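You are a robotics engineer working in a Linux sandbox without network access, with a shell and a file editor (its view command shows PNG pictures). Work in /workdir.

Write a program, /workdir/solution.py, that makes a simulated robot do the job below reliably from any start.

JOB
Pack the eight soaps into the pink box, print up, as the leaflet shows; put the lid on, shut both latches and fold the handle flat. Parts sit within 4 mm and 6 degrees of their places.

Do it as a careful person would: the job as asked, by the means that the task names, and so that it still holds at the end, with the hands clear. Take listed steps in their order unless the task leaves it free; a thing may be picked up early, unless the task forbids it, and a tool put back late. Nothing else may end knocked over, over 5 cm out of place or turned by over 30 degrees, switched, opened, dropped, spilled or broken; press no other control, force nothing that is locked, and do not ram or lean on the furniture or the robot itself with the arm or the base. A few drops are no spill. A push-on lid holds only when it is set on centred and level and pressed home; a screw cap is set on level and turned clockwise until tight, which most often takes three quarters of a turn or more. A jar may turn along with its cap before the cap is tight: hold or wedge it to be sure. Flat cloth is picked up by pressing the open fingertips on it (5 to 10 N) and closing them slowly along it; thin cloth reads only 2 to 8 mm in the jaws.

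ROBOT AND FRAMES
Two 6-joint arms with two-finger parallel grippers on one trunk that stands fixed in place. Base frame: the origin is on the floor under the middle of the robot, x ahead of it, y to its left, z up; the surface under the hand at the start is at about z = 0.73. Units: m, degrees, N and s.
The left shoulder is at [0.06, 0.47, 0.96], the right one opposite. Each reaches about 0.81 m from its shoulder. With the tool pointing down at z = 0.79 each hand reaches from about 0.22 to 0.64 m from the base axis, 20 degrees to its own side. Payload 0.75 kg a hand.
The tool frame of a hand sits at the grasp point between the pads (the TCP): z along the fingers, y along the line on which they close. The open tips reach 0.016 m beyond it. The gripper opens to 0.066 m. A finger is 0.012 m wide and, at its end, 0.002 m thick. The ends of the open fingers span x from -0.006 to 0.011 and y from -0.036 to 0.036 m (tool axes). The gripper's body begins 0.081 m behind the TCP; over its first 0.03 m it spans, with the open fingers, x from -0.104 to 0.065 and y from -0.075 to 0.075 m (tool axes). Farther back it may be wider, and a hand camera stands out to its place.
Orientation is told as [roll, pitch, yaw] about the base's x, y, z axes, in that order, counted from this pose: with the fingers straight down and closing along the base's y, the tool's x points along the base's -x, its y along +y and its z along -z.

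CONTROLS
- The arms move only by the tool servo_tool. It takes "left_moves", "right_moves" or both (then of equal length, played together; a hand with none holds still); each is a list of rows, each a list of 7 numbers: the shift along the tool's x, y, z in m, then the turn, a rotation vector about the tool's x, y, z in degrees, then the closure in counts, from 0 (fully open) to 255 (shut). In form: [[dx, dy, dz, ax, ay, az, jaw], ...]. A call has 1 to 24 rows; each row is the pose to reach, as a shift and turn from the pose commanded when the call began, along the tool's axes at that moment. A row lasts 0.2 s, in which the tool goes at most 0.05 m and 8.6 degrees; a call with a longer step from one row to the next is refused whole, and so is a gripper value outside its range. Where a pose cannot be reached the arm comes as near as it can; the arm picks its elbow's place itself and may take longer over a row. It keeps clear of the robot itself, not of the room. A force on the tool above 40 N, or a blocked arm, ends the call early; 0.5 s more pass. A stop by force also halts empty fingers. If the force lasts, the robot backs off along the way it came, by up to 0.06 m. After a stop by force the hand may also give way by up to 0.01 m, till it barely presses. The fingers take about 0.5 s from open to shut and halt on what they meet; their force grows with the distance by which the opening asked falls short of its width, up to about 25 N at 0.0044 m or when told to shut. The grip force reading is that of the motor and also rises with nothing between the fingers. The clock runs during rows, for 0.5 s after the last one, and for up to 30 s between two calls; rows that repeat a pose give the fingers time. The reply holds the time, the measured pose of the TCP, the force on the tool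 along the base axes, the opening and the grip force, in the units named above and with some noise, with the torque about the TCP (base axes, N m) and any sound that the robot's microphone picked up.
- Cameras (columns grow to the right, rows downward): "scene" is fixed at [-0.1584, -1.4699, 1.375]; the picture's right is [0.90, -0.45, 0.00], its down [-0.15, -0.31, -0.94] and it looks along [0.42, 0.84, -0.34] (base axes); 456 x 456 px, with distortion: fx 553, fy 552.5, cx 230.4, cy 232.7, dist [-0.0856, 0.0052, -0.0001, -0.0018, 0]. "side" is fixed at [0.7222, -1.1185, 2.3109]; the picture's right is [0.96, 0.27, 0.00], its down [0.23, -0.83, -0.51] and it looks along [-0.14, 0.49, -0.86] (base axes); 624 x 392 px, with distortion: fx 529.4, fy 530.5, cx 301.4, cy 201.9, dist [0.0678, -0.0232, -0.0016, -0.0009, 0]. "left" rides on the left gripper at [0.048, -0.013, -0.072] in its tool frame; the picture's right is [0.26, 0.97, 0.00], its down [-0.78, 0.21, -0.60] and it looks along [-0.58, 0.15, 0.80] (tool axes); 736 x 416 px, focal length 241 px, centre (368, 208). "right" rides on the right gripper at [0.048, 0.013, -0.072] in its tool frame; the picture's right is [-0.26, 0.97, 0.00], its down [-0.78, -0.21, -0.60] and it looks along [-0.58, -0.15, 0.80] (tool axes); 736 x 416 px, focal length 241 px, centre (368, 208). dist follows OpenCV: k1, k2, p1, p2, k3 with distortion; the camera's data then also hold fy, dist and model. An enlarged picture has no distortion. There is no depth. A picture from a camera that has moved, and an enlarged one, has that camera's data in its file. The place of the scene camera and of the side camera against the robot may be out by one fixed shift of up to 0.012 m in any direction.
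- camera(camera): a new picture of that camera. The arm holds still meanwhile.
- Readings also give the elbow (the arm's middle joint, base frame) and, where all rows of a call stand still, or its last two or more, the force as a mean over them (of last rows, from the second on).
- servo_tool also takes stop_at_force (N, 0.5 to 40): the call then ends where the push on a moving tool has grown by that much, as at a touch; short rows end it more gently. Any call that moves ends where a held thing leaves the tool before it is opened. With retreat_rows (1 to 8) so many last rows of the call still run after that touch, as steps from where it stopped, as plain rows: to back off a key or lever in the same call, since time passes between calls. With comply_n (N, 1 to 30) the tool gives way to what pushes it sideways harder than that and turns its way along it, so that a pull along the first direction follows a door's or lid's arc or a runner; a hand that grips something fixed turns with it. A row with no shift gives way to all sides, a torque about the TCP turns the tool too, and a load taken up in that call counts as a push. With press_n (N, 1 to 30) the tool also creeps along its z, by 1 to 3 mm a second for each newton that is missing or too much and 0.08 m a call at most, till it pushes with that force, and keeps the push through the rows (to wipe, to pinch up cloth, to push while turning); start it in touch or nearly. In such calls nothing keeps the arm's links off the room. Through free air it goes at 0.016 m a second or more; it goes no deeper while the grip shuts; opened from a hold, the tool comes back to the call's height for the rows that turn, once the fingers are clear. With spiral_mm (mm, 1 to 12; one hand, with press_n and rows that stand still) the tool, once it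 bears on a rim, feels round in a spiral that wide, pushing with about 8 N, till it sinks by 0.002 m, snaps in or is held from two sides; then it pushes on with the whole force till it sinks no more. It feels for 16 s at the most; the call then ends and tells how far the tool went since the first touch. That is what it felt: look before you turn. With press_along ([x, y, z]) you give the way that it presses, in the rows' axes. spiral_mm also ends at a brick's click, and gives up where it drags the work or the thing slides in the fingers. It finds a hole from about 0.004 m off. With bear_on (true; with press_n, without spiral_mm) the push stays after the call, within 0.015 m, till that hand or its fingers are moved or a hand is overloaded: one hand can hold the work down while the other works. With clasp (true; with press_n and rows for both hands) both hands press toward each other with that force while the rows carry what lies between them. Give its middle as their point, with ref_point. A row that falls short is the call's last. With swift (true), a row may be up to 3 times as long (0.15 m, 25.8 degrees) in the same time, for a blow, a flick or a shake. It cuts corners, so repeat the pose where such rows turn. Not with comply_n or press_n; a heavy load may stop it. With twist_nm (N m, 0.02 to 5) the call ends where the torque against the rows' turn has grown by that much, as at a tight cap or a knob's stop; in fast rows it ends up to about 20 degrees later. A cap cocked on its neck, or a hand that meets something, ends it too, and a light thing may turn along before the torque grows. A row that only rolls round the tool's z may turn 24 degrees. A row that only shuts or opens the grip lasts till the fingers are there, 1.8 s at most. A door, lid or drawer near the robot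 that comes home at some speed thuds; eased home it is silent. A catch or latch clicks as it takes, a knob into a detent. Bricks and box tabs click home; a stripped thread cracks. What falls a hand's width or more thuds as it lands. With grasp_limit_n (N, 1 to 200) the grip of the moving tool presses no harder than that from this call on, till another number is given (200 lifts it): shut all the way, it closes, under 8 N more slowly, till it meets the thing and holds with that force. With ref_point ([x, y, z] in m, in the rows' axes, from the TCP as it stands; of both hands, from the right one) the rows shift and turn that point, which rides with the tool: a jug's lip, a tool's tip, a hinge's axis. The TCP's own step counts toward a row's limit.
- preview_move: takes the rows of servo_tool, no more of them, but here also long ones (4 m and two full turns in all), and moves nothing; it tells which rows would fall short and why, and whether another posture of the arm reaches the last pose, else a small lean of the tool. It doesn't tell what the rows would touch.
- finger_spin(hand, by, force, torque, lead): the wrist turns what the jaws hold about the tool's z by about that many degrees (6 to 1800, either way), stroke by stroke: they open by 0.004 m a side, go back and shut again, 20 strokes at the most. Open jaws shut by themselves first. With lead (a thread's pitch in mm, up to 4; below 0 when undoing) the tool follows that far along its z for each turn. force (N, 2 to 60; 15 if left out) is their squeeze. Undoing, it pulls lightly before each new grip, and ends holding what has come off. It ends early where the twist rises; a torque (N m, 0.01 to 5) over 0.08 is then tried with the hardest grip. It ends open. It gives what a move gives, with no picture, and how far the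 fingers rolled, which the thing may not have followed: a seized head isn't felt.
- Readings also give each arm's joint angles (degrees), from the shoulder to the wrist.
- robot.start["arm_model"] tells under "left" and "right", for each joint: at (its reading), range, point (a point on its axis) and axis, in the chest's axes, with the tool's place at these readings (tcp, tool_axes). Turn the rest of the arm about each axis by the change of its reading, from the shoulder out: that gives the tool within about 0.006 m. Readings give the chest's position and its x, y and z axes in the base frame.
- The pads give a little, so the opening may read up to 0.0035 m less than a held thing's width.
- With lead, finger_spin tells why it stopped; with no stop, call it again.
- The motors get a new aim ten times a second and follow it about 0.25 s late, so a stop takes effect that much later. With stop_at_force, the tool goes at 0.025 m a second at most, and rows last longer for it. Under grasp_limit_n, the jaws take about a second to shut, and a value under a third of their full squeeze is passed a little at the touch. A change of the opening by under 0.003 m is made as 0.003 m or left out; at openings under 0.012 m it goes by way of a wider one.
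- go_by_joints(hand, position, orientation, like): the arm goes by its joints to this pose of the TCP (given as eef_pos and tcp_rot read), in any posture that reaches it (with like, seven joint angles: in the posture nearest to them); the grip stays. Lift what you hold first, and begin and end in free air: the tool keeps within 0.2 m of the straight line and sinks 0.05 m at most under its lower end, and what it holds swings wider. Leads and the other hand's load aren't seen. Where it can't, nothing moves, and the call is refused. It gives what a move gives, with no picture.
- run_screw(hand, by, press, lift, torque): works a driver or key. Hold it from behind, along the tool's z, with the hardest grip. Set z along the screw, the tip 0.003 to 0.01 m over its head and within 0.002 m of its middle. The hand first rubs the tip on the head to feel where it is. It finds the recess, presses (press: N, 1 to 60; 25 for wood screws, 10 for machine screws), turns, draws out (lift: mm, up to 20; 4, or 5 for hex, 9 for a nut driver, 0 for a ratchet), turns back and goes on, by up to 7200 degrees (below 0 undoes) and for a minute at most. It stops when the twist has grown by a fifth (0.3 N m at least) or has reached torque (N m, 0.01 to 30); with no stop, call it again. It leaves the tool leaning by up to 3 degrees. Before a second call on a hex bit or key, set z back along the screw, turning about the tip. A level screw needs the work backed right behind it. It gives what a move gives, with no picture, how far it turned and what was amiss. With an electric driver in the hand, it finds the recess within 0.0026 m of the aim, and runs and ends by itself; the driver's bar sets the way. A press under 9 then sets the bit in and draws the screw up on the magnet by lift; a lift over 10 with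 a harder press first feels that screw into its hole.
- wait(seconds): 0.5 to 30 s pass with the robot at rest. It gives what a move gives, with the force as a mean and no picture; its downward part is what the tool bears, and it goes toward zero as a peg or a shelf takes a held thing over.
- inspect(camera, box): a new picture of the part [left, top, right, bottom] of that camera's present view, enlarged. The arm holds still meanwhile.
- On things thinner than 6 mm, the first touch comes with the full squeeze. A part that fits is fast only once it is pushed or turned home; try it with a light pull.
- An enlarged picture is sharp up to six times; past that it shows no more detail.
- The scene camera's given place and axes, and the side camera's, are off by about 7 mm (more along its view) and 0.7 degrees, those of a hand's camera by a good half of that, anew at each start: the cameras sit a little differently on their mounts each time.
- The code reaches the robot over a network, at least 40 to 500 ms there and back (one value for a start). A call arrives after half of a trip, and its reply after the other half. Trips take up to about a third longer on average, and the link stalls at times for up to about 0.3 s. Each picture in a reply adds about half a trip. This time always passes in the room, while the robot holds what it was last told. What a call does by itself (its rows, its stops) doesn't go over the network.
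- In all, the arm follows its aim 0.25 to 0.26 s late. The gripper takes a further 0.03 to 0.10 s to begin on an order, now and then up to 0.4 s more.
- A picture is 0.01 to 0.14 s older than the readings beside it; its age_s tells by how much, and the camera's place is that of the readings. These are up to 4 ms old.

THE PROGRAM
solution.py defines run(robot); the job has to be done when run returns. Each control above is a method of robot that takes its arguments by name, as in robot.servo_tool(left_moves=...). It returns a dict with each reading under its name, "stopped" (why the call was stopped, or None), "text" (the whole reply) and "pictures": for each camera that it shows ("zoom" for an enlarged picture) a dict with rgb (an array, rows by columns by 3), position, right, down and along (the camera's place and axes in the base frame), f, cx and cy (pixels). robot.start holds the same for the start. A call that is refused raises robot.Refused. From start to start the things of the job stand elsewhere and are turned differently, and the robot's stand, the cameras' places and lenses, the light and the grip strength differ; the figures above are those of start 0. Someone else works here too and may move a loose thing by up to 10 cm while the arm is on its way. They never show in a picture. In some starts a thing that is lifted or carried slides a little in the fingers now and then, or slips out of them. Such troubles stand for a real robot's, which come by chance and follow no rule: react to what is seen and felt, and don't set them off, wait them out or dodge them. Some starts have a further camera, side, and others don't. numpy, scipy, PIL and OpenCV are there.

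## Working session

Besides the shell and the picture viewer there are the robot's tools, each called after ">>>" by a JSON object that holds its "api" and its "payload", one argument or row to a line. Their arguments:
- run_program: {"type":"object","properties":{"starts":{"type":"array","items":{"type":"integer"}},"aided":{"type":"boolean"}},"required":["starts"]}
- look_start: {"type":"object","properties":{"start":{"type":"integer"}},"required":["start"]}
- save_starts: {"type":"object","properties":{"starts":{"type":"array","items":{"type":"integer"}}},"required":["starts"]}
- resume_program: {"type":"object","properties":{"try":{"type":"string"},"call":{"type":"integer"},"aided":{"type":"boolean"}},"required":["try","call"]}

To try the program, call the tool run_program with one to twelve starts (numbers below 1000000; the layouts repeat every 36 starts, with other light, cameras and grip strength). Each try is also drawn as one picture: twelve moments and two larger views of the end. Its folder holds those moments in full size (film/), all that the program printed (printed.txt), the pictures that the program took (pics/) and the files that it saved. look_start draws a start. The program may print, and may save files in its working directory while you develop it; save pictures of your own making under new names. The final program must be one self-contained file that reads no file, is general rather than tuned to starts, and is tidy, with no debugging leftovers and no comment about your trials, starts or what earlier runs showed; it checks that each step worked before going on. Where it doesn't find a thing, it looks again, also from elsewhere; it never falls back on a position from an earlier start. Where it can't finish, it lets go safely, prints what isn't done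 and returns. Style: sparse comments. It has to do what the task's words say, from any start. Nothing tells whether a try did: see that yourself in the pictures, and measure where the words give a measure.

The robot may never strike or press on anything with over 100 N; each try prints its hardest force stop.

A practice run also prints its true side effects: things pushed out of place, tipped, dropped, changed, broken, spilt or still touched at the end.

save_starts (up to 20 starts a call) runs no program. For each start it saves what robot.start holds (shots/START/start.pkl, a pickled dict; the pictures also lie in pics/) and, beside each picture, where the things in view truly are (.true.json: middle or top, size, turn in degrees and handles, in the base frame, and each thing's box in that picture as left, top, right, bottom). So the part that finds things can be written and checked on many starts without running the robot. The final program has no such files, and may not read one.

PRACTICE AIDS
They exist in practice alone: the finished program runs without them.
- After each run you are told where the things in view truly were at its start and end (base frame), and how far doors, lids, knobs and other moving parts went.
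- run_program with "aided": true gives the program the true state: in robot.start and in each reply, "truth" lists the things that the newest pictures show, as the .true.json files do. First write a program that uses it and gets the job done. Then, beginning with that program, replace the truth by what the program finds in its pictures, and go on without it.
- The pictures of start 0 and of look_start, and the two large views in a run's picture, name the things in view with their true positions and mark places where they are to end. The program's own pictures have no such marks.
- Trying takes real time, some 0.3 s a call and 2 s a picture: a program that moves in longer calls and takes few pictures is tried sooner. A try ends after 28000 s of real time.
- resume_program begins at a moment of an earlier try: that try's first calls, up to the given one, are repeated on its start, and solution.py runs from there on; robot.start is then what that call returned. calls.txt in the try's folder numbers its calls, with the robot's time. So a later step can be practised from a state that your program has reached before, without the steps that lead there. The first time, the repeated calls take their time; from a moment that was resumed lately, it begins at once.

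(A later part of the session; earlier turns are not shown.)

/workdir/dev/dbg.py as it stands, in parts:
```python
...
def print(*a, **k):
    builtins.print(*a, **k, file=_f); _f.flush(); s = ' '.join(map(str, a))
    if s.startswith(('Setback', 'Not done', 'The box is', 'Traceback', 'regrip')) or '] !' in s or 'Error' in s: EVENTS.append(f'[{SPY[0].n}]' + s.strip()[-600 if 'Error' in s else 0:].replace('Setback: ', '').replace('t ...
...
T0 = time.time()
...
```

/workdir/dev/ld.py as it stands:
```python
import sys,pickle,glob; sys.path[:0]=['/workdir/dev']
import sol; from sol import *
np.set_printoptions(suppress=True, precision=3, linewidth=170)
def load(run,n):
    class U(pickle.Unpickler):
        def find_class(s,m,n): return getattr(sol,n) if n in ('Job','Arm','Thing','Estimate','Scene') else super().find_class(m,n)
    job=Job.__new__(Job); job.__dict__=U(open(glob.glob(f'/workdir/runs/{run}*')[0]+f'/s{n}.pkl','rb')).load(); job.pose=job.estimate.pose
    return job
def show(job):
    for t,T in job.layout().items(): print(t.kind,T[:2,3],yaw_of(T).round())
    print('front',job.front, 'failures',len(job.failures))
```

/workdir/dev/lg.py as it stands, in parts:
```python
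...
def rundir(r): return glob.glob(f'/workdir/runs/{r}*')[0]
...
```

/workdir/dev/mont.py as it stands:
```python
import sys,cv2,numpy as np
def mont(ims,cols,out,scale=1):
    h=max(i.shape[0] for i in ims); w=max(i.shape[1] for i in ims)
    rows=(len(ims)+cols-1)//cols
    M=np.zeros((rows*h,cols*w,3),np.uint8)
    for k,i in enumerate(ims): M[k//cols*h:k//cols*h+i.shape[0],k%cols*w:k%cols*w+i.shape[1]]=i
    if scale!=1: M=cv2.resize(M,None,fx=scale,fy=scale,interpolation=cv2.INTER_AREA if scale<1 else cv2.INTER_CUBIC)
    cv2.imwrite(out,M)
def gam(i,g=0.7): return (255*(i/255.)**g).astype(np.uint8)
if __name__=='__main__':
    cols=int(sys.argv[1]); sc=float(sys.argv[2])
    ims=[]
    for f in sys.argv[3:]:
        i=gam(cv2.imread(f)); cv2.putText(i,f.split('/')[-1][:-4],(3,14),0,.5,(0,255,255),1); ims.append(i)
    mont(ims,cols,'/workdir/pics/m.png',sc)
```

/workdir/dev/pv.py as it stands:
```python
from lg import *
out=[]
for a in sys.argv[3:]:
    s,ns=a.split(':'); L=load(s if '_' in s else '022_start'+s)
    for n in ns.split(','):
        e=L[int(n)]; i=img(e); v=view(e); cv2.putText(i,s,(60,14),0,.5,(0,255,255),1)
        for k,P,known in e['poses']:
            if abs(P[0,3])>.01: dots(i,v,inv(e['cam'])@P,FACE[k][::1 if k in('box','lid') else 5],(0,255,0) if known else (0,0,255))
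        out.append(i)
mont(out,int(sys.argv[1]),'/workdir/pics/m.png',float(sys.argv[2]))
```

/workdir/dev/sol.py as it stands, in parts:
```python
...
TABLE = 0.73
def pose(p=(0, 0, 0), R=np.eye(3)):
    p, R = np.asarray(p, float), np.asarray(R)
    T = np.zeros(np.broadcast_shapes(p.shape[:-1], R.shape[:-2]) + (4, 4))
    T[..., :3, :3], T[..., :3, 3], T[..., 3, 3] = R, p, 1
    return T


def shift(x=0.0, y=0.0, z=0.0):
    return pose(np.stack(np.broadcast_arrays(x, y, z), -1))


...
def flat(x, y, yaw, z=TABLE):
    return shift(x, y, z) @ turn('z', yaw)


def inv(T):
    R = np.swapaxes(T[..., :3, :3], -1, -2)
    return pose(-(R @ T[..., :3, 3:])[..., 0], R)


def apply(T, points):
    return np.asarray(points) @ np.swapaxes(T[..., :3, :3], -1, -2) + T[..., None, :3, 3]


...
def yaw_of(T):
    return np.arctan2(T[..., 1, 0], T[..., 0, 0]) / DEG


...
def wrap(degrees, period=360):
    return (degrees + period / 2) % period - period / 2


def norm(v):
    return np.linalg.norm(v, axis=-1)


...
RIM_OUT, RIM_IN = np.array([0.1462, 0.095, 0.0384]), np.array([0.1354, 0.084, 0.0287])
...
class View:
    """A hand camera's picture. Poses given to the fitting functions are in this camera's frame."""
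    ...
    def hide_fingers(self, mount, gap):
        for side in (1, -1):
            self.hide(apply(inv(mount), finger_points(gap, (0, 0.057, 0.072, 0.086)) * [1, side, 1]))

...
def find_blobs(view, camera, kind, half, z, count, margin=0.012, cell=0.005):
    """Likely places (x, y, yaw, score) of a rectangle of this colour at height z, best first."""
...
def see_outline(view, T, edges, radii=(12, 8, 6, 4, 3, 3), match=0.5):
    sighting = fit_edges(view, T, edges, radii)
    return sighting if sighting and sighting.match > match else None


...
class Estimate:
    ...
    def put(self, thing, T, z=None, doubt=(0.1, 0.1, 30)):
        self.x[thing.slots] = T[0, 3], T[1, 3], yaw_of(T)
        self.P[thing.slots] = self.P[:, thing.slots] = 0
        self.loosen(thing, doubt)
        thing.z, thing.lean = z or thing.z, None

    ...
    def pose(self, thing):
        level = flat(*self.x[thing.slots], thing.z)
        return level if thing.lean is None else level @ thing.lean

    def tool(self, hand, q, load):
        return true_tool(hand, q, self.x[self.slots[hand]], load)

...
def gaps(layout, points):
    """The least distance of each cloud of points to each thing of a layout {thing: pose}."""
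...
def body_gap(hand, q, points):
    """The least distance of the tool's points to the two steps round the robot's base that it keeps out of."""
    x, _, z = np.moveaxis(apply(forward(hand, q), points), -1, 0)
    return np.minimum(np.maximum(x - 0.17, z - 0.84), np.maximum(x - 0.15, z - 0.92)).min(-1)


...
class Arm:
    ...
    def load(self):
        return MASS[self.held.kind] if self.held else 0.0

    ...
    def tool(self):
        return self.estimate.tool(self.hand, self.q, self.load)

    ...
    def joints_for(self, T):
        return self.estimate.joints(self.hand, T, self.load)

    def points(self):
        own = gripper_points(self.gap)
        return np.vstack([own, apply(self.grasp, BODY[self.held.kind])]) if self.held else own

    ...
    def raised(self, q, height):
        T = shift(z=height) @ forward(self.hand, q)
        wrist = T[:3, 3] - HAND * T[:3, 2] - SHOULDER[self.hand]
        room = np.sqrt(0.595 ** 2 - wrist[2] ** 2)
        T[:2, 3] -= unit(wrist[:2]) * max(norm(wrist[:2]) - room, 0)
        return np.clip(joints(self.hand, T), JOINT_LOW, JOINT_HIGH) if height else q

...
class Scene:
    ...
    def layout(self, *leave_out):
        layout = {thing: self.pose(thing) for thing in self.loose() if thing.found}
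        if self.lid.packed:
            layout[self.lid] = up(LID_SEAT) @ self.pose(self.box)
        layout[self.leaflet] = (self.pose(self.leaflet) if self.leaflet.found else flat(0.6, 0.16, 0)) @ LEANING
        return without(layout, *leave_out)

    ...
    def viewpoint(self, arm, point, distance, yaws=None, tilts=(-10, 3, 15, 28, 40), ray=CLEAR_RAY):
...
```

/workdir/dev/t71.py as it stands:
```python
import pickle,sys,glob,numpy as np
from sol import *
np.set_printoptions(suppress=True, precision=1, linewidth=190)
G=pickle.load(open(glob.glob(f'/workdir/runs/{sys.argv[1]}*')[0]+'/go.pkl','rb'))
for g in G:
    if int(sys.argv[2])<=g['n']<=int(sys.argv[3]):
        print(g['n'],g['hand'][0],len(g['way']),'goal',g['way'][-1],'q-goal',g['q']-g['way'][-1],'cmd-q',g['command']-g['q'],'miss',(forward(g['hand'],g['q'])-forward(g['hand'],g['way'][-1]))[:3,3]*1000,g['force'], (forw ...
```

```bash
cd /workdir/dev; cat > t75.py <<'E'
# estimates against truth in each logged picture
import pickle,sys,glob
from sol import *
np.set_printoptions(suppress=True, precision=0, linewidth=190)
LOG=pickle.load(open(glob.glob(f'/workdir/runs/{sys.argv[1]}*')[0]+'/log.pkl','rb'))
NM={'box':'storage box','lid':'soap box lid'}
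for l in LOG:
    if not int(sys.argv[2])<=l['n']<=int(sys.argv[3]) or 'seen' not in l: continue
    out=[]
    for i,T,inf,m,s in l['seen']:
        k,P,_=l['poses'][i]; c=[t for t in l['truth'] or [] if t['name']==NM.get(k,'soap pack')]
        if c:
            t=min(c,key=lambda t:norm(np.array(t['centre'][:2])-P[:2,3])); S=l['cam']@T
            out.append(f"{k[0]}{m:.2f}/{s:.1f} {(P[:2,3]-t['centre'][:2])*1000} {wrap(yaw_of(P)-t['yaw'],180):.0f}")
    b=[(t['centre'][:2],t['yaw']) for t in l['truth'] or [] if t['name']=='storage box']
    print(l['n'],l['hand'][0],' | '.join(out),'BOX',b)
E
python t75.py 034_start238 0 62; python t75.py 034_start243 0 55; python pv.py 2 0.8 034_start243:23,25 034_start238:35,44
```

```text
7 r b0.98/0.7 [1. 7.] 8 | l0.99/0.7 [47. -6.] 7 | r0.91/0.9 [-22. -11.] 7 | r0.94/0.9 [-58. -21.] 8 | g0.95/0.9 [-41. -11.] 7 | c0.80/0.9 [-30.  20.] 7 BOX [([0.468, -0.323], 0.0)]
9 r b0.98/0.6 [3. 2.] 3 | l0.97/0.7 [ 23. -12.] 3 | c0.92/0.6 [-9.  7.] 3 BOX [([0.468, -0.323], 0.0)]
12 r b0.94/0.6 [ 5. 10.] 3 | r0.92/0.7 [-5.  3.] 3 | c0.85/0.9 [-7. 14.] 3 BOX [([0.468, -0.323], 0.0)]
14 r l1.00/0.8 [22.  5.] 1 BOX [([0.468, -0.323], 0.0)]
22 l b0.99/0.6 [12. 12.] 1 | g0.86/0.9 [ 7. 11.] 1 | c0.75/0.9 [ 9. 15.] 1 | r0.91/0.7 [ 4. 15.] 1 | g0.95/0.9 [ 2. 13.] 1 | c0.93/0.9 [ 1. 15.] 1 BOX [([0.468, -0.323], 0.0)]
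24 l r0.74/0.5 [2. 8.] 2 | r0.89/0.9 [ 3. 13.] 1 | g0.86/0.8 [6. 9.] 1 | g0.94/0.9 [ 2. 11.] 1 | c0.91/0.9 [ 1. 13.] 1 BOX [([0.468, -0.323], 0.0)]
26 l r0.82/0.9 [3. 7.] 2 | r0.87/0.9 [ 3. 12.] 2 | g0.90/0.9 [ 2. 10.] 1 | c0.84/0.9 [ 1. 12.] 1 | r0.84/0.9 [-1.  8.] 2 BOX [([0.468, -0.323], 0.0)]
28 l r0.86/0.9 [ 2. 14.] 2 | c0.90/0.9 [-0. 14.] 1 BOX [([0.468, -0.323], 0.0)]
32 r b0.98/0.7 [12. 12.] 1 | l0.97/0.7 [21. -1.] 1 BOX [([0.468, -0.323], 0.0)]
35 r r0.93/0.6 [ 2. 17.] 2 BOX [([0.514, -0.26], 3.0)]
38 r r0.94/0.6 [ 2. 17.] 2 BOX [([0.514, -0.26], 3.0)]
44 r b0.74/0.4 [-68.   8.] 1 | l0.97/0.7 [22. -2.] 1 BOX [([0.513, -0.261], 2.0)]
46 r b1.00/0.4 [10. 17.] 2 BOX [([0.513, -0.261], 2.0)]
48 r b1.00/0.3 [ 8. 16.] 2 | l0.96/0.5 [22. -2.] 1 BOX [([0.513, -0.261], 2.0)]
60 r b0.83/0.6 [13. 14.] 2 | c0.86/0.8 [ 7. 15.] 1 BOX [([0.508, -0.304], -22.0)]
62 r r0.89/0.9 [ 0. 17.] 1 BOX [([0.508, -0.304], -22.0)]
8 r b0.93/0.7 [-14.  -2.] 3 | l0.97/0.9 [14.  4.] 4 | r0.89/0.9 [-14.  11.] 4 | g0.93/0.8 [-33.  -9.] 3 BOX [([0.391, -0.15], -83.0)]
10 r b0.98/0.6 [ 18. -15.] -6 | l0.94/0.6 [-16. -46.] -5 | r0.93/0.7 [ 17. -35.] -6 | r0.96/0.8 [ 37. -35.] -5 BOX [([0.391, -0.15], -83.0)]
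13 r b0.97/0.6 [ 20. -19.] -4 | r0.93/0.8 [ 19. -32.] -4 | r0.92/0.9 [ 33. -32.] -3 | r0.93/0.9 [ 38. -25.] -4 | c0.93/0.9 [ 45. -33.] -4 BOX [([0.391, -0.15], -83.0)]
15 r l1.00/0.8 [  2. -37.] -3 BOX [([0.391, -0.15], -83.0)]
23 l b0.69/0.6 [13.  2.] -2 | r0.92/0.9 [-6. 21.] 2 | r0.87/0.9 [ 9. 21.] 1 | c0.96/0.9 [-9. 23.] 1 BOX [([0.391, -0.15], -83.0)]
25 l b0.98/0.3 [-12.  10.] 2 | r0.86/0.9 [-23.  30.] 2 | r0.85/0.9 [-22.  27.] 1 | g0.96/0.9 [-25.  25.] 1 BOX [([0.391, -0.15], -83.0)]
27 l r0.87/0.9 [-22.  28.] 1 | r0.81/0.9 [-18.  16.] -0 | g0.87/0.5 [-18.  16.] -1 | r0.89/0.9 [-18.  14.] -0 | g0.87/0.9 [-18.  17.] -1 | c0.94/0.9 [-18.  17.] -1 | c0.90/0.9 [-19.  15.] -0 BOX [([0.391, -0.15], -83.0)]
29 l r0.86/0.9 [-21.  10.] -0 | r0.85/0.9 [-23.  19.] -0 | c0.95/0.9 [-21.  19.] -1 BOX [([0.391, -0.15], -83.0)]
33 r b1.00/0.2 [13.  4.] -2 BOX [([0.391, -0.15], -83.0)]
36 r b1.00/0.3 [13.  4.] -2 BOX [([0.391, -0.15], -83.0)]
44 r b0.93/0.7 [14.  2.] -3 | r0.89/0.9 [17. -4.] -2 BOX [([0.387, -0.24], -79.0)]
47 l  BOX [([0.387, -0.24], -79.0)]
49 l c0.93/0.6 [-25.  13.] -1 | r0.84/0.8 [-31.   9.] -0 BOX [([0.387, -0.24], -79.0)]
51 l  BOX [([0.387, -0.24], -79.0)]
53 l c0.94/0.5 [-32.  10.] -0 | r0.91/0.9 [-33.   9.] 0 BOX [([0.387, -0.24], -79.0)]
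```

View /workdir/pics/m.png

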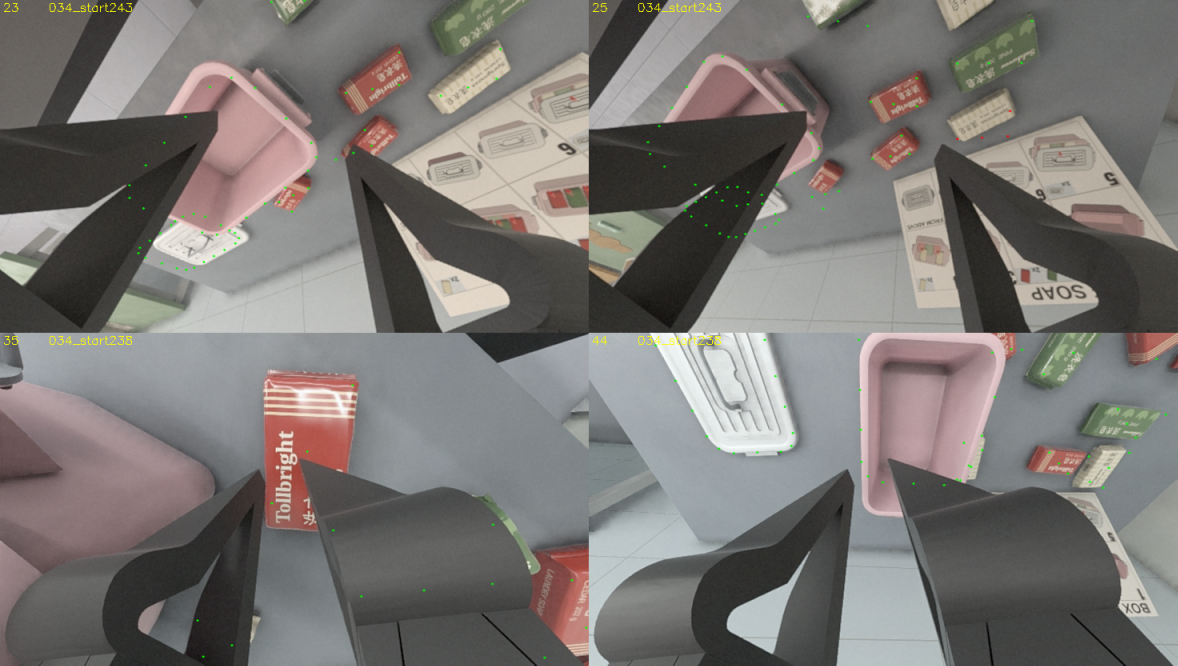

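```bash
cd /workdir/dev; cat pv.py; cat > t76.py <<'E'
# refit the box in logged pictures with a low match, from more starts
import pickle,sys,glob,json
from sol import *
np.set_printoptions(suppress=True, precision=0, linewidth=190)
def getview(d,l):
    f=glob.glob(f"{d}/pics/{l['n']:03d}_{l['hand']}.png")[0]; j=json.load(open(f[:-3]+'json'))
    v=View(dict(rgb=cv2.imread(f)[:,:,::-1].astype(float),f=j.get('f',j.get('fx')),cx=j['cx'],cy=j['cy']),l['balance'])
    v.hide_fingers(l['mount'],l['gap'])
    return v
if __name__=='__main__':
  M=[]
  for d in sorted(sum((glob.glob(f'/workdir/runs/{r}_start*') for r in sys.argv[1:]),[])):
    LOG=pickle.load(open(d+'/log.pkl','rb')); out=[]
    for l in LOG:
        for i,T,inf,m,s in l.get('seen',[]):
            if i==0:
                closed=any(t['name']=='soap box lid' and t['centre'][2]>0.86 and t['centre'][2]<0.9 for t in l['truth'] or []) and not l['load']
                M.append((m,closed,l['load']>0))
                if m<0.78 and not closed: out.append(f"{l['n']}{l['hand'][0]}{'H' if l['load'] else ''}:{m:.2f}/{s:.1f}")
    print(d[-12:],' '.join(out))
  M=np.array(M)
  for c in(0,1):
    for h in (0,1): print(c,h,np.histogram(M[(M[:,1]==c)&(M[:,2]==h),0],[0.5,0.6,0.7,0.75,0.8,0.85,0.9,0.95,1.01])[0])
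E
python t76.py 028 029 034
```

```text
from lg import *
out=[]
for a in sys.argv[3:]:
    s,ns=a.split(':'); L=load(s if '_' in s else '022_start'+s)
    for n in ns.split(','):
        e=L[int(n)]; i=img(e); v=view(e); cv2.putText(i,s,(60,14),0,.5,(0,255,255),1)
        for k,P,known in e['poses']:
            if abs(P[0,3])>.01: dots(i,v,inv(e['cam'])@P,FACE[k][::1 if k in('box','lid') else 5],(0,255,0) if known else (0,0,255))
        out.append(i)
mont(out,int(sys.argv[1]),'/workdir/pics/m.png',float(sys.argv[2]))
028_start181 
028_start191 
028_start194 99rH:0.75/0.2
028_start195 
028_start196 
028_start197 426rH:0.76/0.3
028_start198 55r:0.73/0.3
028_start200 
028_start208 80r:0.72/0.3 236rH:0.77/0.3
028_start212 253rH:0.78/0.2
028_start214 23l:0.76/0.7 33r:0.74/0.3
028_start215 198rH:0.76/0.3 301rH:0.78/0.3
029_start216 12r:0.72/0.6
029_start218 21l:0.69/0.9 31r:0.63/0.3 437rH:0.71/0.2
029_start219 
029_start220 156rH:0.78/0.2
029_start221 168rH:0.73/0.2
029_start222 
029_start223 
029_start224 
029_start225 99rH:0.74/0.2 512r:0.78/0.4
029_start226 
029_start228 
029_start229 140rH:0.75/0.3
034_start235 364rH:0.78/0.3
034_start237 12r:0.74/0.6 114r:0.78/0.6
034_start238 44r:0.74/0.4
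034_start239 
034_start240 
034_start241 87rH:0.73/0.2
034_start242 
034_start243 23l:0.69/0.6
034_start245 152rH:0.76/0.2
034_start246 
034_start247 
034_start249 
0 0 [  0   3   6   5  24 123 404 193]
0 1 [ 0  0  4 23 84 47  0  0]
1 0 [  1   5   5   8  23  66  77 295]
1 1 [0 0 0 0 0 0 0 0]
```

```bash
cd /workdir/dev; cat lg.py; cat > t77.py <<'E'
from t76 import *
import time
cases='028_start198:55 028_start208:80 028_start214:23 028_start214:33 029_start216:12 029_start218:21 029_start218:31 029_start225:512 034_start237:12 034_start237:114 034_start238:44 034_start243:23'.split()
for c in cases:
    r,n=c.split(':'); d='/workdir/runs/'+r; LOG=pickle.load(open(d+'/log.pkl','rb')); k=[i for i,l in enumerate(LOG) if l['n']==int(n)][0]; l=LOG[k]
    v=getview(d,l); T0=[s[1] for s in l['seen'] if s[0]==0][0]
    out=[]
    for x,y,yaw,sc in find_blobs(v,l['cam'],'box',RIM_OUT[:2],TABLE+0.14,2,0.03):
        s=see_outline(v,inv(l['cam'])@flat(x,y,yaw),box_edges,(24,16,12,8,6,4,3,3))
        if s: out.append(f"blob {s.match:.2f}/{s.seen:.1f} {(inv(T0)@s.T)[:3,3]*1000}")
    for name,S in (('again',T0),('+x',T0@shift(0.04)),('-x',T0@shift(-0.04))):
        s=see_outline(v,S,box_edges,(24,16,12,8,6,4,3,3))
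        if s: out.append(f"{name} {s.match:.2f} {(inv(T0)@s.T)[:3,3]*1000}")
    print(c,[round(s[3],2) for s in l['seen'] if s[0]==0],' | '.join(out))
E
python t77.py
```

```text
import sys,os,pickle,glob,json
sys.path.insert(0,'/workdir/dev')
from sol import *
from mont import mont,gam
np.set_printoptions(suppress=True, precision=4, linewidth=170)
def rundir(r): return glob.glob(f'/workdir/runs/{r}*')[0]
def load(r):
    d=rundir(r); L=pickle.load(open(d+'/log.pkl','rb'))
    calls=[l.split() for l in open(d+'/calls.txt') if l[0].isdigit()]
    cams=[int(c[0]) for c in calls if c[3] in('camera','inspect')]
    files=sorted((f for f in glob.glob(d+'/pics/*.png') if not os.path.basename(f).startswith('000')),key=lambda f:int(os.path.basename(f).split('_')[0]))
    m=dict(zip(cams[::-1],files[::-1])); off=0
    off=cams[-1]-max(e['n'] for e in L) if int(calls[-1][0])>L[-1]['n']+60 else 0
    for e in L: e['file']=m.get(e['n']+off)
    return {e['n']:e for e in L}
def view(e):
    p=json.load(open(e['file'][:-3]+'json')); p['rgb']=cv2.imread(e['file'])[...,::-1]
    v=View(p,e['balance']); v.hide_fingers(e['mount'],e['gap']); v.hand,v.q,v.load,v.mount=e['hand'],e['q'],e['load'],e['mount']
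    return v
def img(e,g=0.7):
    i=gam(cv2.imread(e['file']),g); cv2.putText(i,str(e['n']),(3,14),0,.5,(0,255,255),1); return i
def dots(i,v,T,pts,c=(0,255,0)):
    P=apply(T,pts)
    for u in v.project(P[P[:,2]>0.01]):
        if np.abs(u).max()<3000: cv2.circle(i,tuple(np.round((u-.5)*16).astype(int)),12,c,-1,cv2.LINE_AA,4)
if __name__=='__main__':
    L=load(sys.argv[1]); mont([img(L[int(n)]) for n in sys.argv[4:]],int(sys.argv[2]),'/workdir/pics/m.png',float(sys.argv[3]))Traceback (most recent call last):
  File "/workdir/dev/t77.py", line 6, in <module>
    v=getview(d,l); T0=[s[1] for s in l['seen'] if s[0]==0][0]
  File "/workdir/dev/t76.py", line 6, in getview
    f=glob.glob(f"{d}/pics/{l['n']:03d}_{l['hand']}.png")[0]; j=json.load(open(f[:-3]+'json'))
      ~~~~~~~~~~~~~~~~~~~~~~~~~~~~~~~~~~~~~~~~~~~~~~~~~~~^^^
IndexError: list index out of range
```

```bash
cd /workdir/dev; sed -i "s/^from t76 import \*/from lg import */; s/d='\/workdir\/runs\/'+r; LOG=.*/l=load(r)[int(n)]/; s/v=getview(d,l)/v=view(l)/" t77.py; sed -i 's/^import time/np.set_printoptions(precision=0)/' t77.py; python t77.py; python pv.py 3 0.55 028_start214:23,33 029_start218:21,31 029_start216:12 034_start237:12
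```

```text
028_start198:55 [np.float64(0.73)] blob 0.73/0.3 [-0. -0. -0.] | again 0.68 [1. 0. 0.] | +x 0.52 [81. -6. 63.] | -x 0.72 [-1. -1.  0.]
028_start208:80 [np.float64(0.72)] blob 0.72/0.3 [ 1.  0. -0.] | again 0.72 [0. 0. 0.] | +x 0.73 [ 2.  1. -0.]
028_start214:23 [np.float64(0.76)] blob 0.97/0.7 [8. 5. 7.] | again 0.97 [8. 5. 7.] | +x 0.63 [11.  7.  7.] | -x 0.97 [8. 5. 7.]
028_start214:33 [np.float64(0.74)] blob 0.74/0.3 [0. 0. 0.] | again 0.64 [ 3. 10.  3.] | +x 0.53 [-55.   9.  55.] | -x 0.57 [-69.  -1.  54.]
029_start216:12 [np.float64(0.72)] blob 0.71/0.6 [ 0. -0.  0.] | again 0.72 [ 0. -0.  0.] | +x 0.72 [-0.  0. -0.]
029_start218:21 [np.float64(0.69)] blob 0.63/0.9 [ 0. -8. -6.] | again 0.63 [-0. -9. -6.] | +x 0.62 [-1. -9. -6.] | -x 0.55 [-14. -19. -13.]
029_start218:31 [np.float64(0.63)] blob 0.85/0.4 [-81.   2.  -4.] | again 0.64 [10.  2. 43.]
029_start225:512 [np.float64(0.78)] blob 0.80/0.4 [-0.  0.  0.] | again 0.78 [-0.  0. -0.] | +x 0.60 [59. -2.  1.] | -x 0.80 [-0.  0. -0.]
034_start237:12 [np.float64(0.74)] blob 0.74/0.6 [-0. -0.  0.] | again 0.74 [-0. -0.  0.] | -x 0.74 [ 0. -0. -0.]
034_start237:114 [np.float64(0.78)] blob 0.78/0.6 [-0. -0. -0.] | again 0.78 [0. 0. 0.] | -x 0.52 [-5. 11. -3.]
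034_start238:44 [np.float64(0.74)] blob 0.97/0.6 [78.  0. -0.] | blob 0.69/0.4 [-27.  -1.  -1.] | again 0.70 [-10.  -1.   1.] | +x 0.97 [79.  1. -0.] | -x 0.72 [-10.  -2.   1.]
034_start243:23 [np.float64(0.69)] blob 0.69/0.6 [ 2. -1. -1.] | again 0.83 [-10.  -4.   9.] | +x 0.66 [ 6.  4. -6.] | -x 0.61 [-4. -1.  1.]
```

View /workdir/pics/m.png

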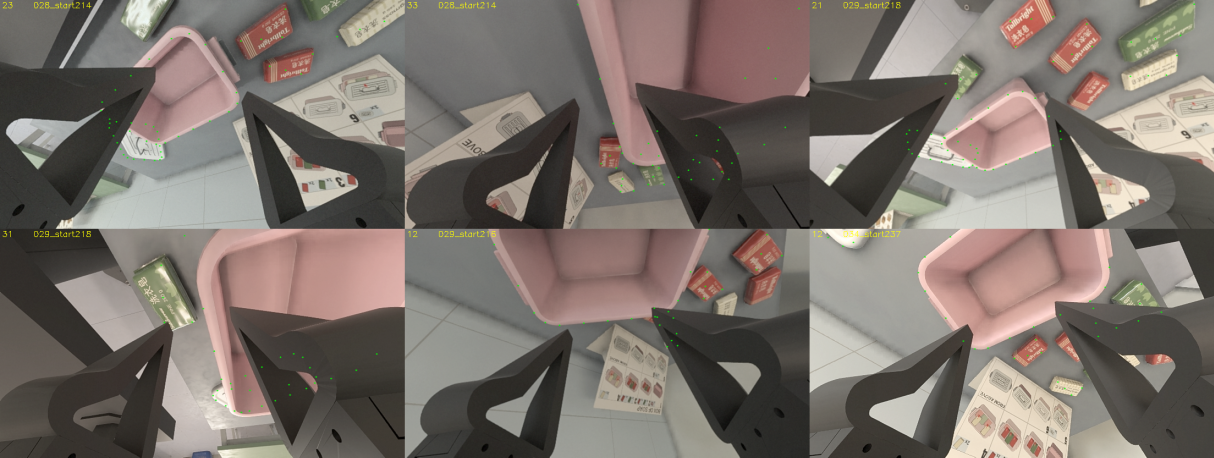

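```bash
cd /workdir/dev; python t71.py 034_start246 207 219; python t75.py 034_start246 206 235; python - <<'E'
from lg import *
L=load('034_start246')
for n in (210,219): print([(t['centre'],t['yaw'],t['tilt']) for t in L[n]['truth'] if t['name']=='soap pack' and t['centre'][0]>0.52])
E
python pv.py 2 0.8 034_start246:210,219,223,227
```

```text
207 r 1 goal [-17.8  99.6 104.5  -2.4  86.6 -14. ] q-goal [-0.7  1.  -0.   0.7 -0.1 -0.6] cmd-q [ 0.4  1.1  0.3 -1.  -0.3  0.6] miss [-1.1 -0.2  4.3] [ 2.9 -0.5  2. ] [ 287. -552. 1041.]
208 l 1 goal [-41.   18.8  40.7  -7.9  20.2  89.1] q-goal [-0.8 -0.7 -0.4  0.1  0.1 -0.1] cmd-q [-0.2 -0.6 -0.2  0.5 -0.5 -0.3] miss [-6.8 -6.9 -6.2] [-5.2  4.1  1.6] [588. -14. 807.]
211 l 1 goal [-41.   16.2  40.1  -9.1  18.2  90.2] q-goal [-0.  -0.3 -0.1 -0.2  0.3  0.1] cmd-q [ 0.1 -0.4  0.5  0.7 -0.8 -0.4] miss [-1.4  0.2 -3.9] [-2.7  1.1  0.9] [593.  -7. 786.]
212 l 1 goal [-41.   15.8  39.5  -8.7  18.5  89.9] q-goal [ 0.  -0.1 -0.7  0.8 -0.  -1.1] cmd-q [ 0.  -0.4  0.4  0.1 -0.8  0.1] miss [ 2.9 -0.9  4.2] [-2.6  2.3  1.5] [598.  -9. 793.]
213 l 1 goal [-41.   15.8  39.3  -8.9  18.9  90. ] q-goal [ 0.  -0.  -0.3  0.8  0.5 -0.7] cmd-q [ 0.  -0.3  0.8 -0.1 -0.3  0.3] miss [0.6 0.6 0.5] [-1.8  1.2  1.8] [596.  -7. 790.]
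217 l 2 goal [-43.   28.8  53.8  -5.1  26.4  85.2] q-goal [-0.4 -0.8  0.3  0.   0.3 -0.1] cmd-q [-0.   2.1  0.5  0.  -0.5  0.3] miss [ -6.3  -0.6 -11.7] [ 3.4 -2.4 -2.1] [535.  10. 813.]
218 l 1 goal [-43.4  28.1  54.1  -5.   26.8  85.1] q-goal [-0.  0. -0.  0.  0. -0.] cmd-q [-0.   2.1  0.5 -0.  -0.5  0.3] miss [ 0.  -0.1  0.3] [ 2.7 -2.5 -1.9] [535.  10. 813.]
206 r b0.93/0.8 [7. 5.] 0 | r0.86/0.9 [7. 5.] 1 | r0.84/0.9 [6. 5.] 1 | g0.86/0.9 [7. 5.] -0 BOX [([0.426, -0.258], -87.0)]
210 l r0.96/0.5 [5. 7.] 1 BOX [([0.426, -0.258], -87.0)]
219 l  BOX [([0.426, -0.258], -87.0)]
221 l  BOX [([0.426, -0.258], -87.0)]
223 l  BOX [([0.426, -0.258], -87.0)]
225 l  BOX [([0.426, -0.258], -87.0)]
227 l  BOX [([0.426, -0.258], -87.0)]
229 l  BOX [([0.426, -0.258], -87.0)]
231 l  BOX [([0.426, -0.258], -87.0)]
234 r c0.95/0.6 [3. 5.] 1 BOX [([0.426, -0.258], -87.0)]
[([0.56, 0.28, 0.745], 100.0, 0), ([0.595, -0.055, 0.747], -106.0, 0)]
[([0.56, 0.28, 0.745], 100.0, 0), ([0.564, -0.045, 0.759], -111.0, 90)]
```

View /workdir/pics/m.png

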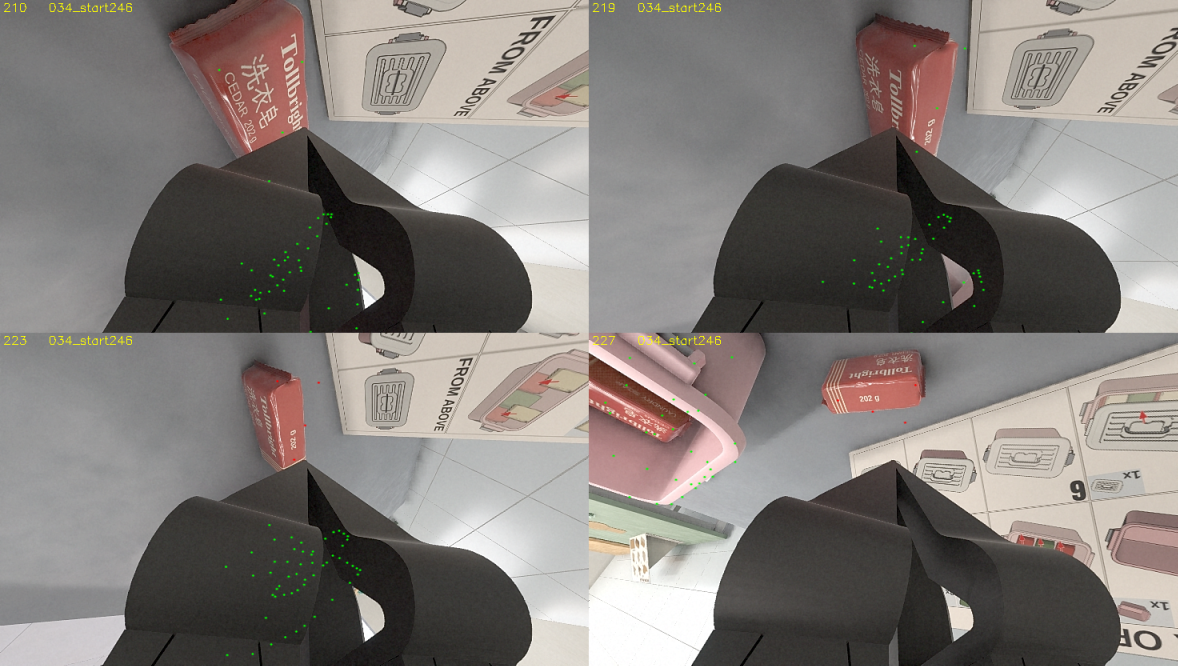

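```bash
cd /workdir/dev; cat > t78.py <<'E'
from ld import *
import lg
for run,cp in (('034_start237',106),('034_start238',28),('034_start242',None)):
    d=lg.rundir(run); cp=max(int(f.split('/s')[-1][:-4]) for f in glob.glob(d+'/s[0-9]*.pkl'))
    job=load(run,cp); L=pickle.load(open(d+'/log.pkl','rb'))[-1]
    for t,(k,P,kn) in zip(job.things,L['poses']): job.estimate.put(t,P)
    arm=job.arms['right']; arm.q=L['q']; arm.gap=L['gap']; arm.grasp=L['grasp']
    arm.held=min((s for s in job.soaps),key=lambda s:norm(job.pose(s)[:2,3]-arm.tool[:2,3]))
    point=job.pose(job.box)[:3,3]+[0,0,0.14]
    T=job.viewpoint(arm,point,0.33,None,(0,12,25,40)); print(run,'q',arm.q,'goal',arm.joints_for(T),T[:3,3])
    lay=job.layout(); pts=arm.points(); print('start room',dict(zip([t.kind for t in lay],gaps(lay,apply(arm.tool,pts)))),body_gap('right',arm.q,pts))
    goal=arm.joints_for(T)
    for up_ in (0,0.03,0.06,0.1,0.14,0.19):
        corners=[arm.q,arm.raised(arm.q,up_),goal]
        way=np.vstack([np.linspace(a,b,int(np.abs(b-a).max()/2.5)+2) for a,b in zip(corners,corners[1:])])
        c=apply(job.estimate.tool('right',way,0.2),pts); r=gaps(lay,c); print(up_,r.min(0)[:2],r.min(),body_gap('right',way,pts).min())
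E
python t78.py
```

```text
034_start237 q [ -4.2222  71.4169 125.0958   1.3877  36.9153  82.3856] goal [ 29.3405  67.5144  53.0903   0.6272 105.2843   0.2453] [ 0.4178 -0.2669  1.1181]
start room {'box': np.float64(0.028558350133024043), 'lid': np.float64(0.041955484587128014), 'red': np.float64(0.6075315106860378), 'green': np.float64(0.5891772841363259), 'cream': np.float64(0.5628345305871258), 'leaflet': np.float64(0.48364058848320735)} 0.08763158324941625
0 [-0.0202  0.0411] -0.02018259950981538 0.08763158324941625
0.03 [-0.0074  0.042 ] -0.007424582247847034 0.0876315832494162
0.06 [-0.0065  0.042 ] -0.006498315501679536 0.08763158324941625
0.1 [0.0116 0.042 ] 0.011615452489571085 0.08763158324941625
0.14 [0.0201 0.042 ] 0.020126520170718858 0.08763158324941625
0.19 [0.0187 0.042 ] 0.01870834896163396 0.08763158324941625
034_start238 q [  58.6326   57.9953  120.6963 -120.9361   20.3044  136.7071] goal [ 21.0456  48.7754  22.5195  -2.9592 117.8632  -4.1026] [ 0.5041 -0.2978  1.1247]
start room {'box': np.float64(0.029430238603258524), 'lid': np.float64(0.322089769659614), 'red': np.float64(0.2962746545700139), 'green': np.float64(0.20993391259435715), 'cream': np.float64(0.3134403195409337), 'leaflet': np.float64(0.2954661944492611)} 0.030258544190638115
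0 [-0.0087  0.2971] -0.008725823479068556 0.030258544190638115
0.03 [-0.0084  0.3066] -0.008412457659277561 0.030258544190638115
0.06 [-0.0012  0.3183] -0.0011713199355219625 0.030258544190638115
0.1 [0.021  0.3221] 0.02100568617393439 0.030258544190638115
0.14 [0.0241 0.3221] 0.024107388612755014 0.030258544190638115
0.19 [0.023  0.3221] 0.02301395112929478 0.030258544190638115
034_start242 q [ 37.0173  66.7822 116.7892   4.5493  40.6831 -98.5442] goal [ 24.3569  48.9126  23.0279   5.0284 116.3892  -0.1127] [ 0.4816 -0.2562  1.1218]
start room {'box': np.float64(0.02393401938841386), 'lid': np.float64(0.1680401978864074), 'red': np.float64(0.33936453383020965), 'green': np.float64(0.2769817434111738), 'cream': np.float64(0.41246156764473785), 'leaflet': np.float64(0.3065579395753474)} 0.06632097418955571
0 [-0.0196  0.168 ] -0.01962512063439259 0.06632097418955571
0.03 [-0.0073  0.168 ] -0.007266867248484354 0.06632097418955571
0.06 [-0.0074  0.168 ] -0.007446629061393012 0.06632097418955571
0.1 [0.0136 0.168 ] 0.013601004616478502 0.06632097418955571
0.14 [0.0212 0.168 ] 0.021174010177700476 0.06632097418955571
0.19 [0.0152 0.168 ] 0.015248911417799188 0.06632097418955571
```

```bash
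cd /workdir; ls; ls dev dev/src; wc -l dev/src/*.py
```

```text
dev
layouts.py
pics
plotlay.py
runs
shots
solution.py
start0
dev:
an5.py
base0.py
build.py
dbg.py
e2.py
e3.py
e4.py
e5.py
e50.py
e51.py
e52.py
e53.py
e54.py
e55.py
e56.py
e6.py
ed1.py
ed2.py
ed3.py
ends.pkl
ends.py
ends2.pkl
ends3.pkl
finger.pkl
fitbox.py
fitbox2.py
fitfinger.py
fitkin.py
fitleaf.py
fitlid.py
handles.pkl
kinerr.pkl
ld.py
lg.py
lidviews.pkl
lt.py
mkprint.py
mont.py
off.py
print_cream.jpg
print_cream.png
print_green.jpg
print_green.png
print_red.jpg
print_red.png
probe_rows.pkl
pv.py
r1.py
r2.py
r3.py
r4.py
r5.py
r6.py
r7.py
r8.py
r9.py
reach.py
replay.py
sol.py
src
src_022
src_024
src_026
src_028
src_029
src_bak1
sub.py
t17.py
t18.py
t19.py
t20.py
t21.py
t22.py
t23.py
t24.py
t25.py
t26.py
t27.py
t28.py
t29.py
t30.py
t31.py
t32.py
t33.py
t34.py
t35.py
t36.py
t37.py
t38.py
t39.py
t40.py
t41.py
t42.py
t43.py
t44.py
t45.py
t46.py
t50.py
t51.py
t52.py
t53.py
t54.py
t55.py
t56.py
t57.py
t58.py
t59.py
t60.py
t61.py
t62.py
t63.py
t64.py
t65.py
t66.py
t67.py
t68.py
t69.py
t70.py
t71.py
t72.py
t73.py
t74.py
t75.py
t76.py
t77.py
t78.py
t_box.py
t_latch.py
t_latch2.py
t_lid.py
t_plan.py
t_reach.py
t_regrip.py

dev/src:
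a_core.py
b_vision.py
c_world.py
d_room.py
e_arm.py
f_plan.py
g_look.py
h_handle.py
i_pack.py
j_close.py
k_run.py
   208 dev/src/a_core.py
   394 dev/src/b_vision.py
    98 dev/src/c_world.py
    73 dev/src/d_room.py
   209 dev/src/e_arm.py
   228 dev/src/f_plan.py
   305 dev/src/g_look.py
   232 dev/src/h_handle.py
   179 dev/src/i_pack.py
   287 dev/src/j_close.py
    44 dev/src/k_run.py
  2257 total
```

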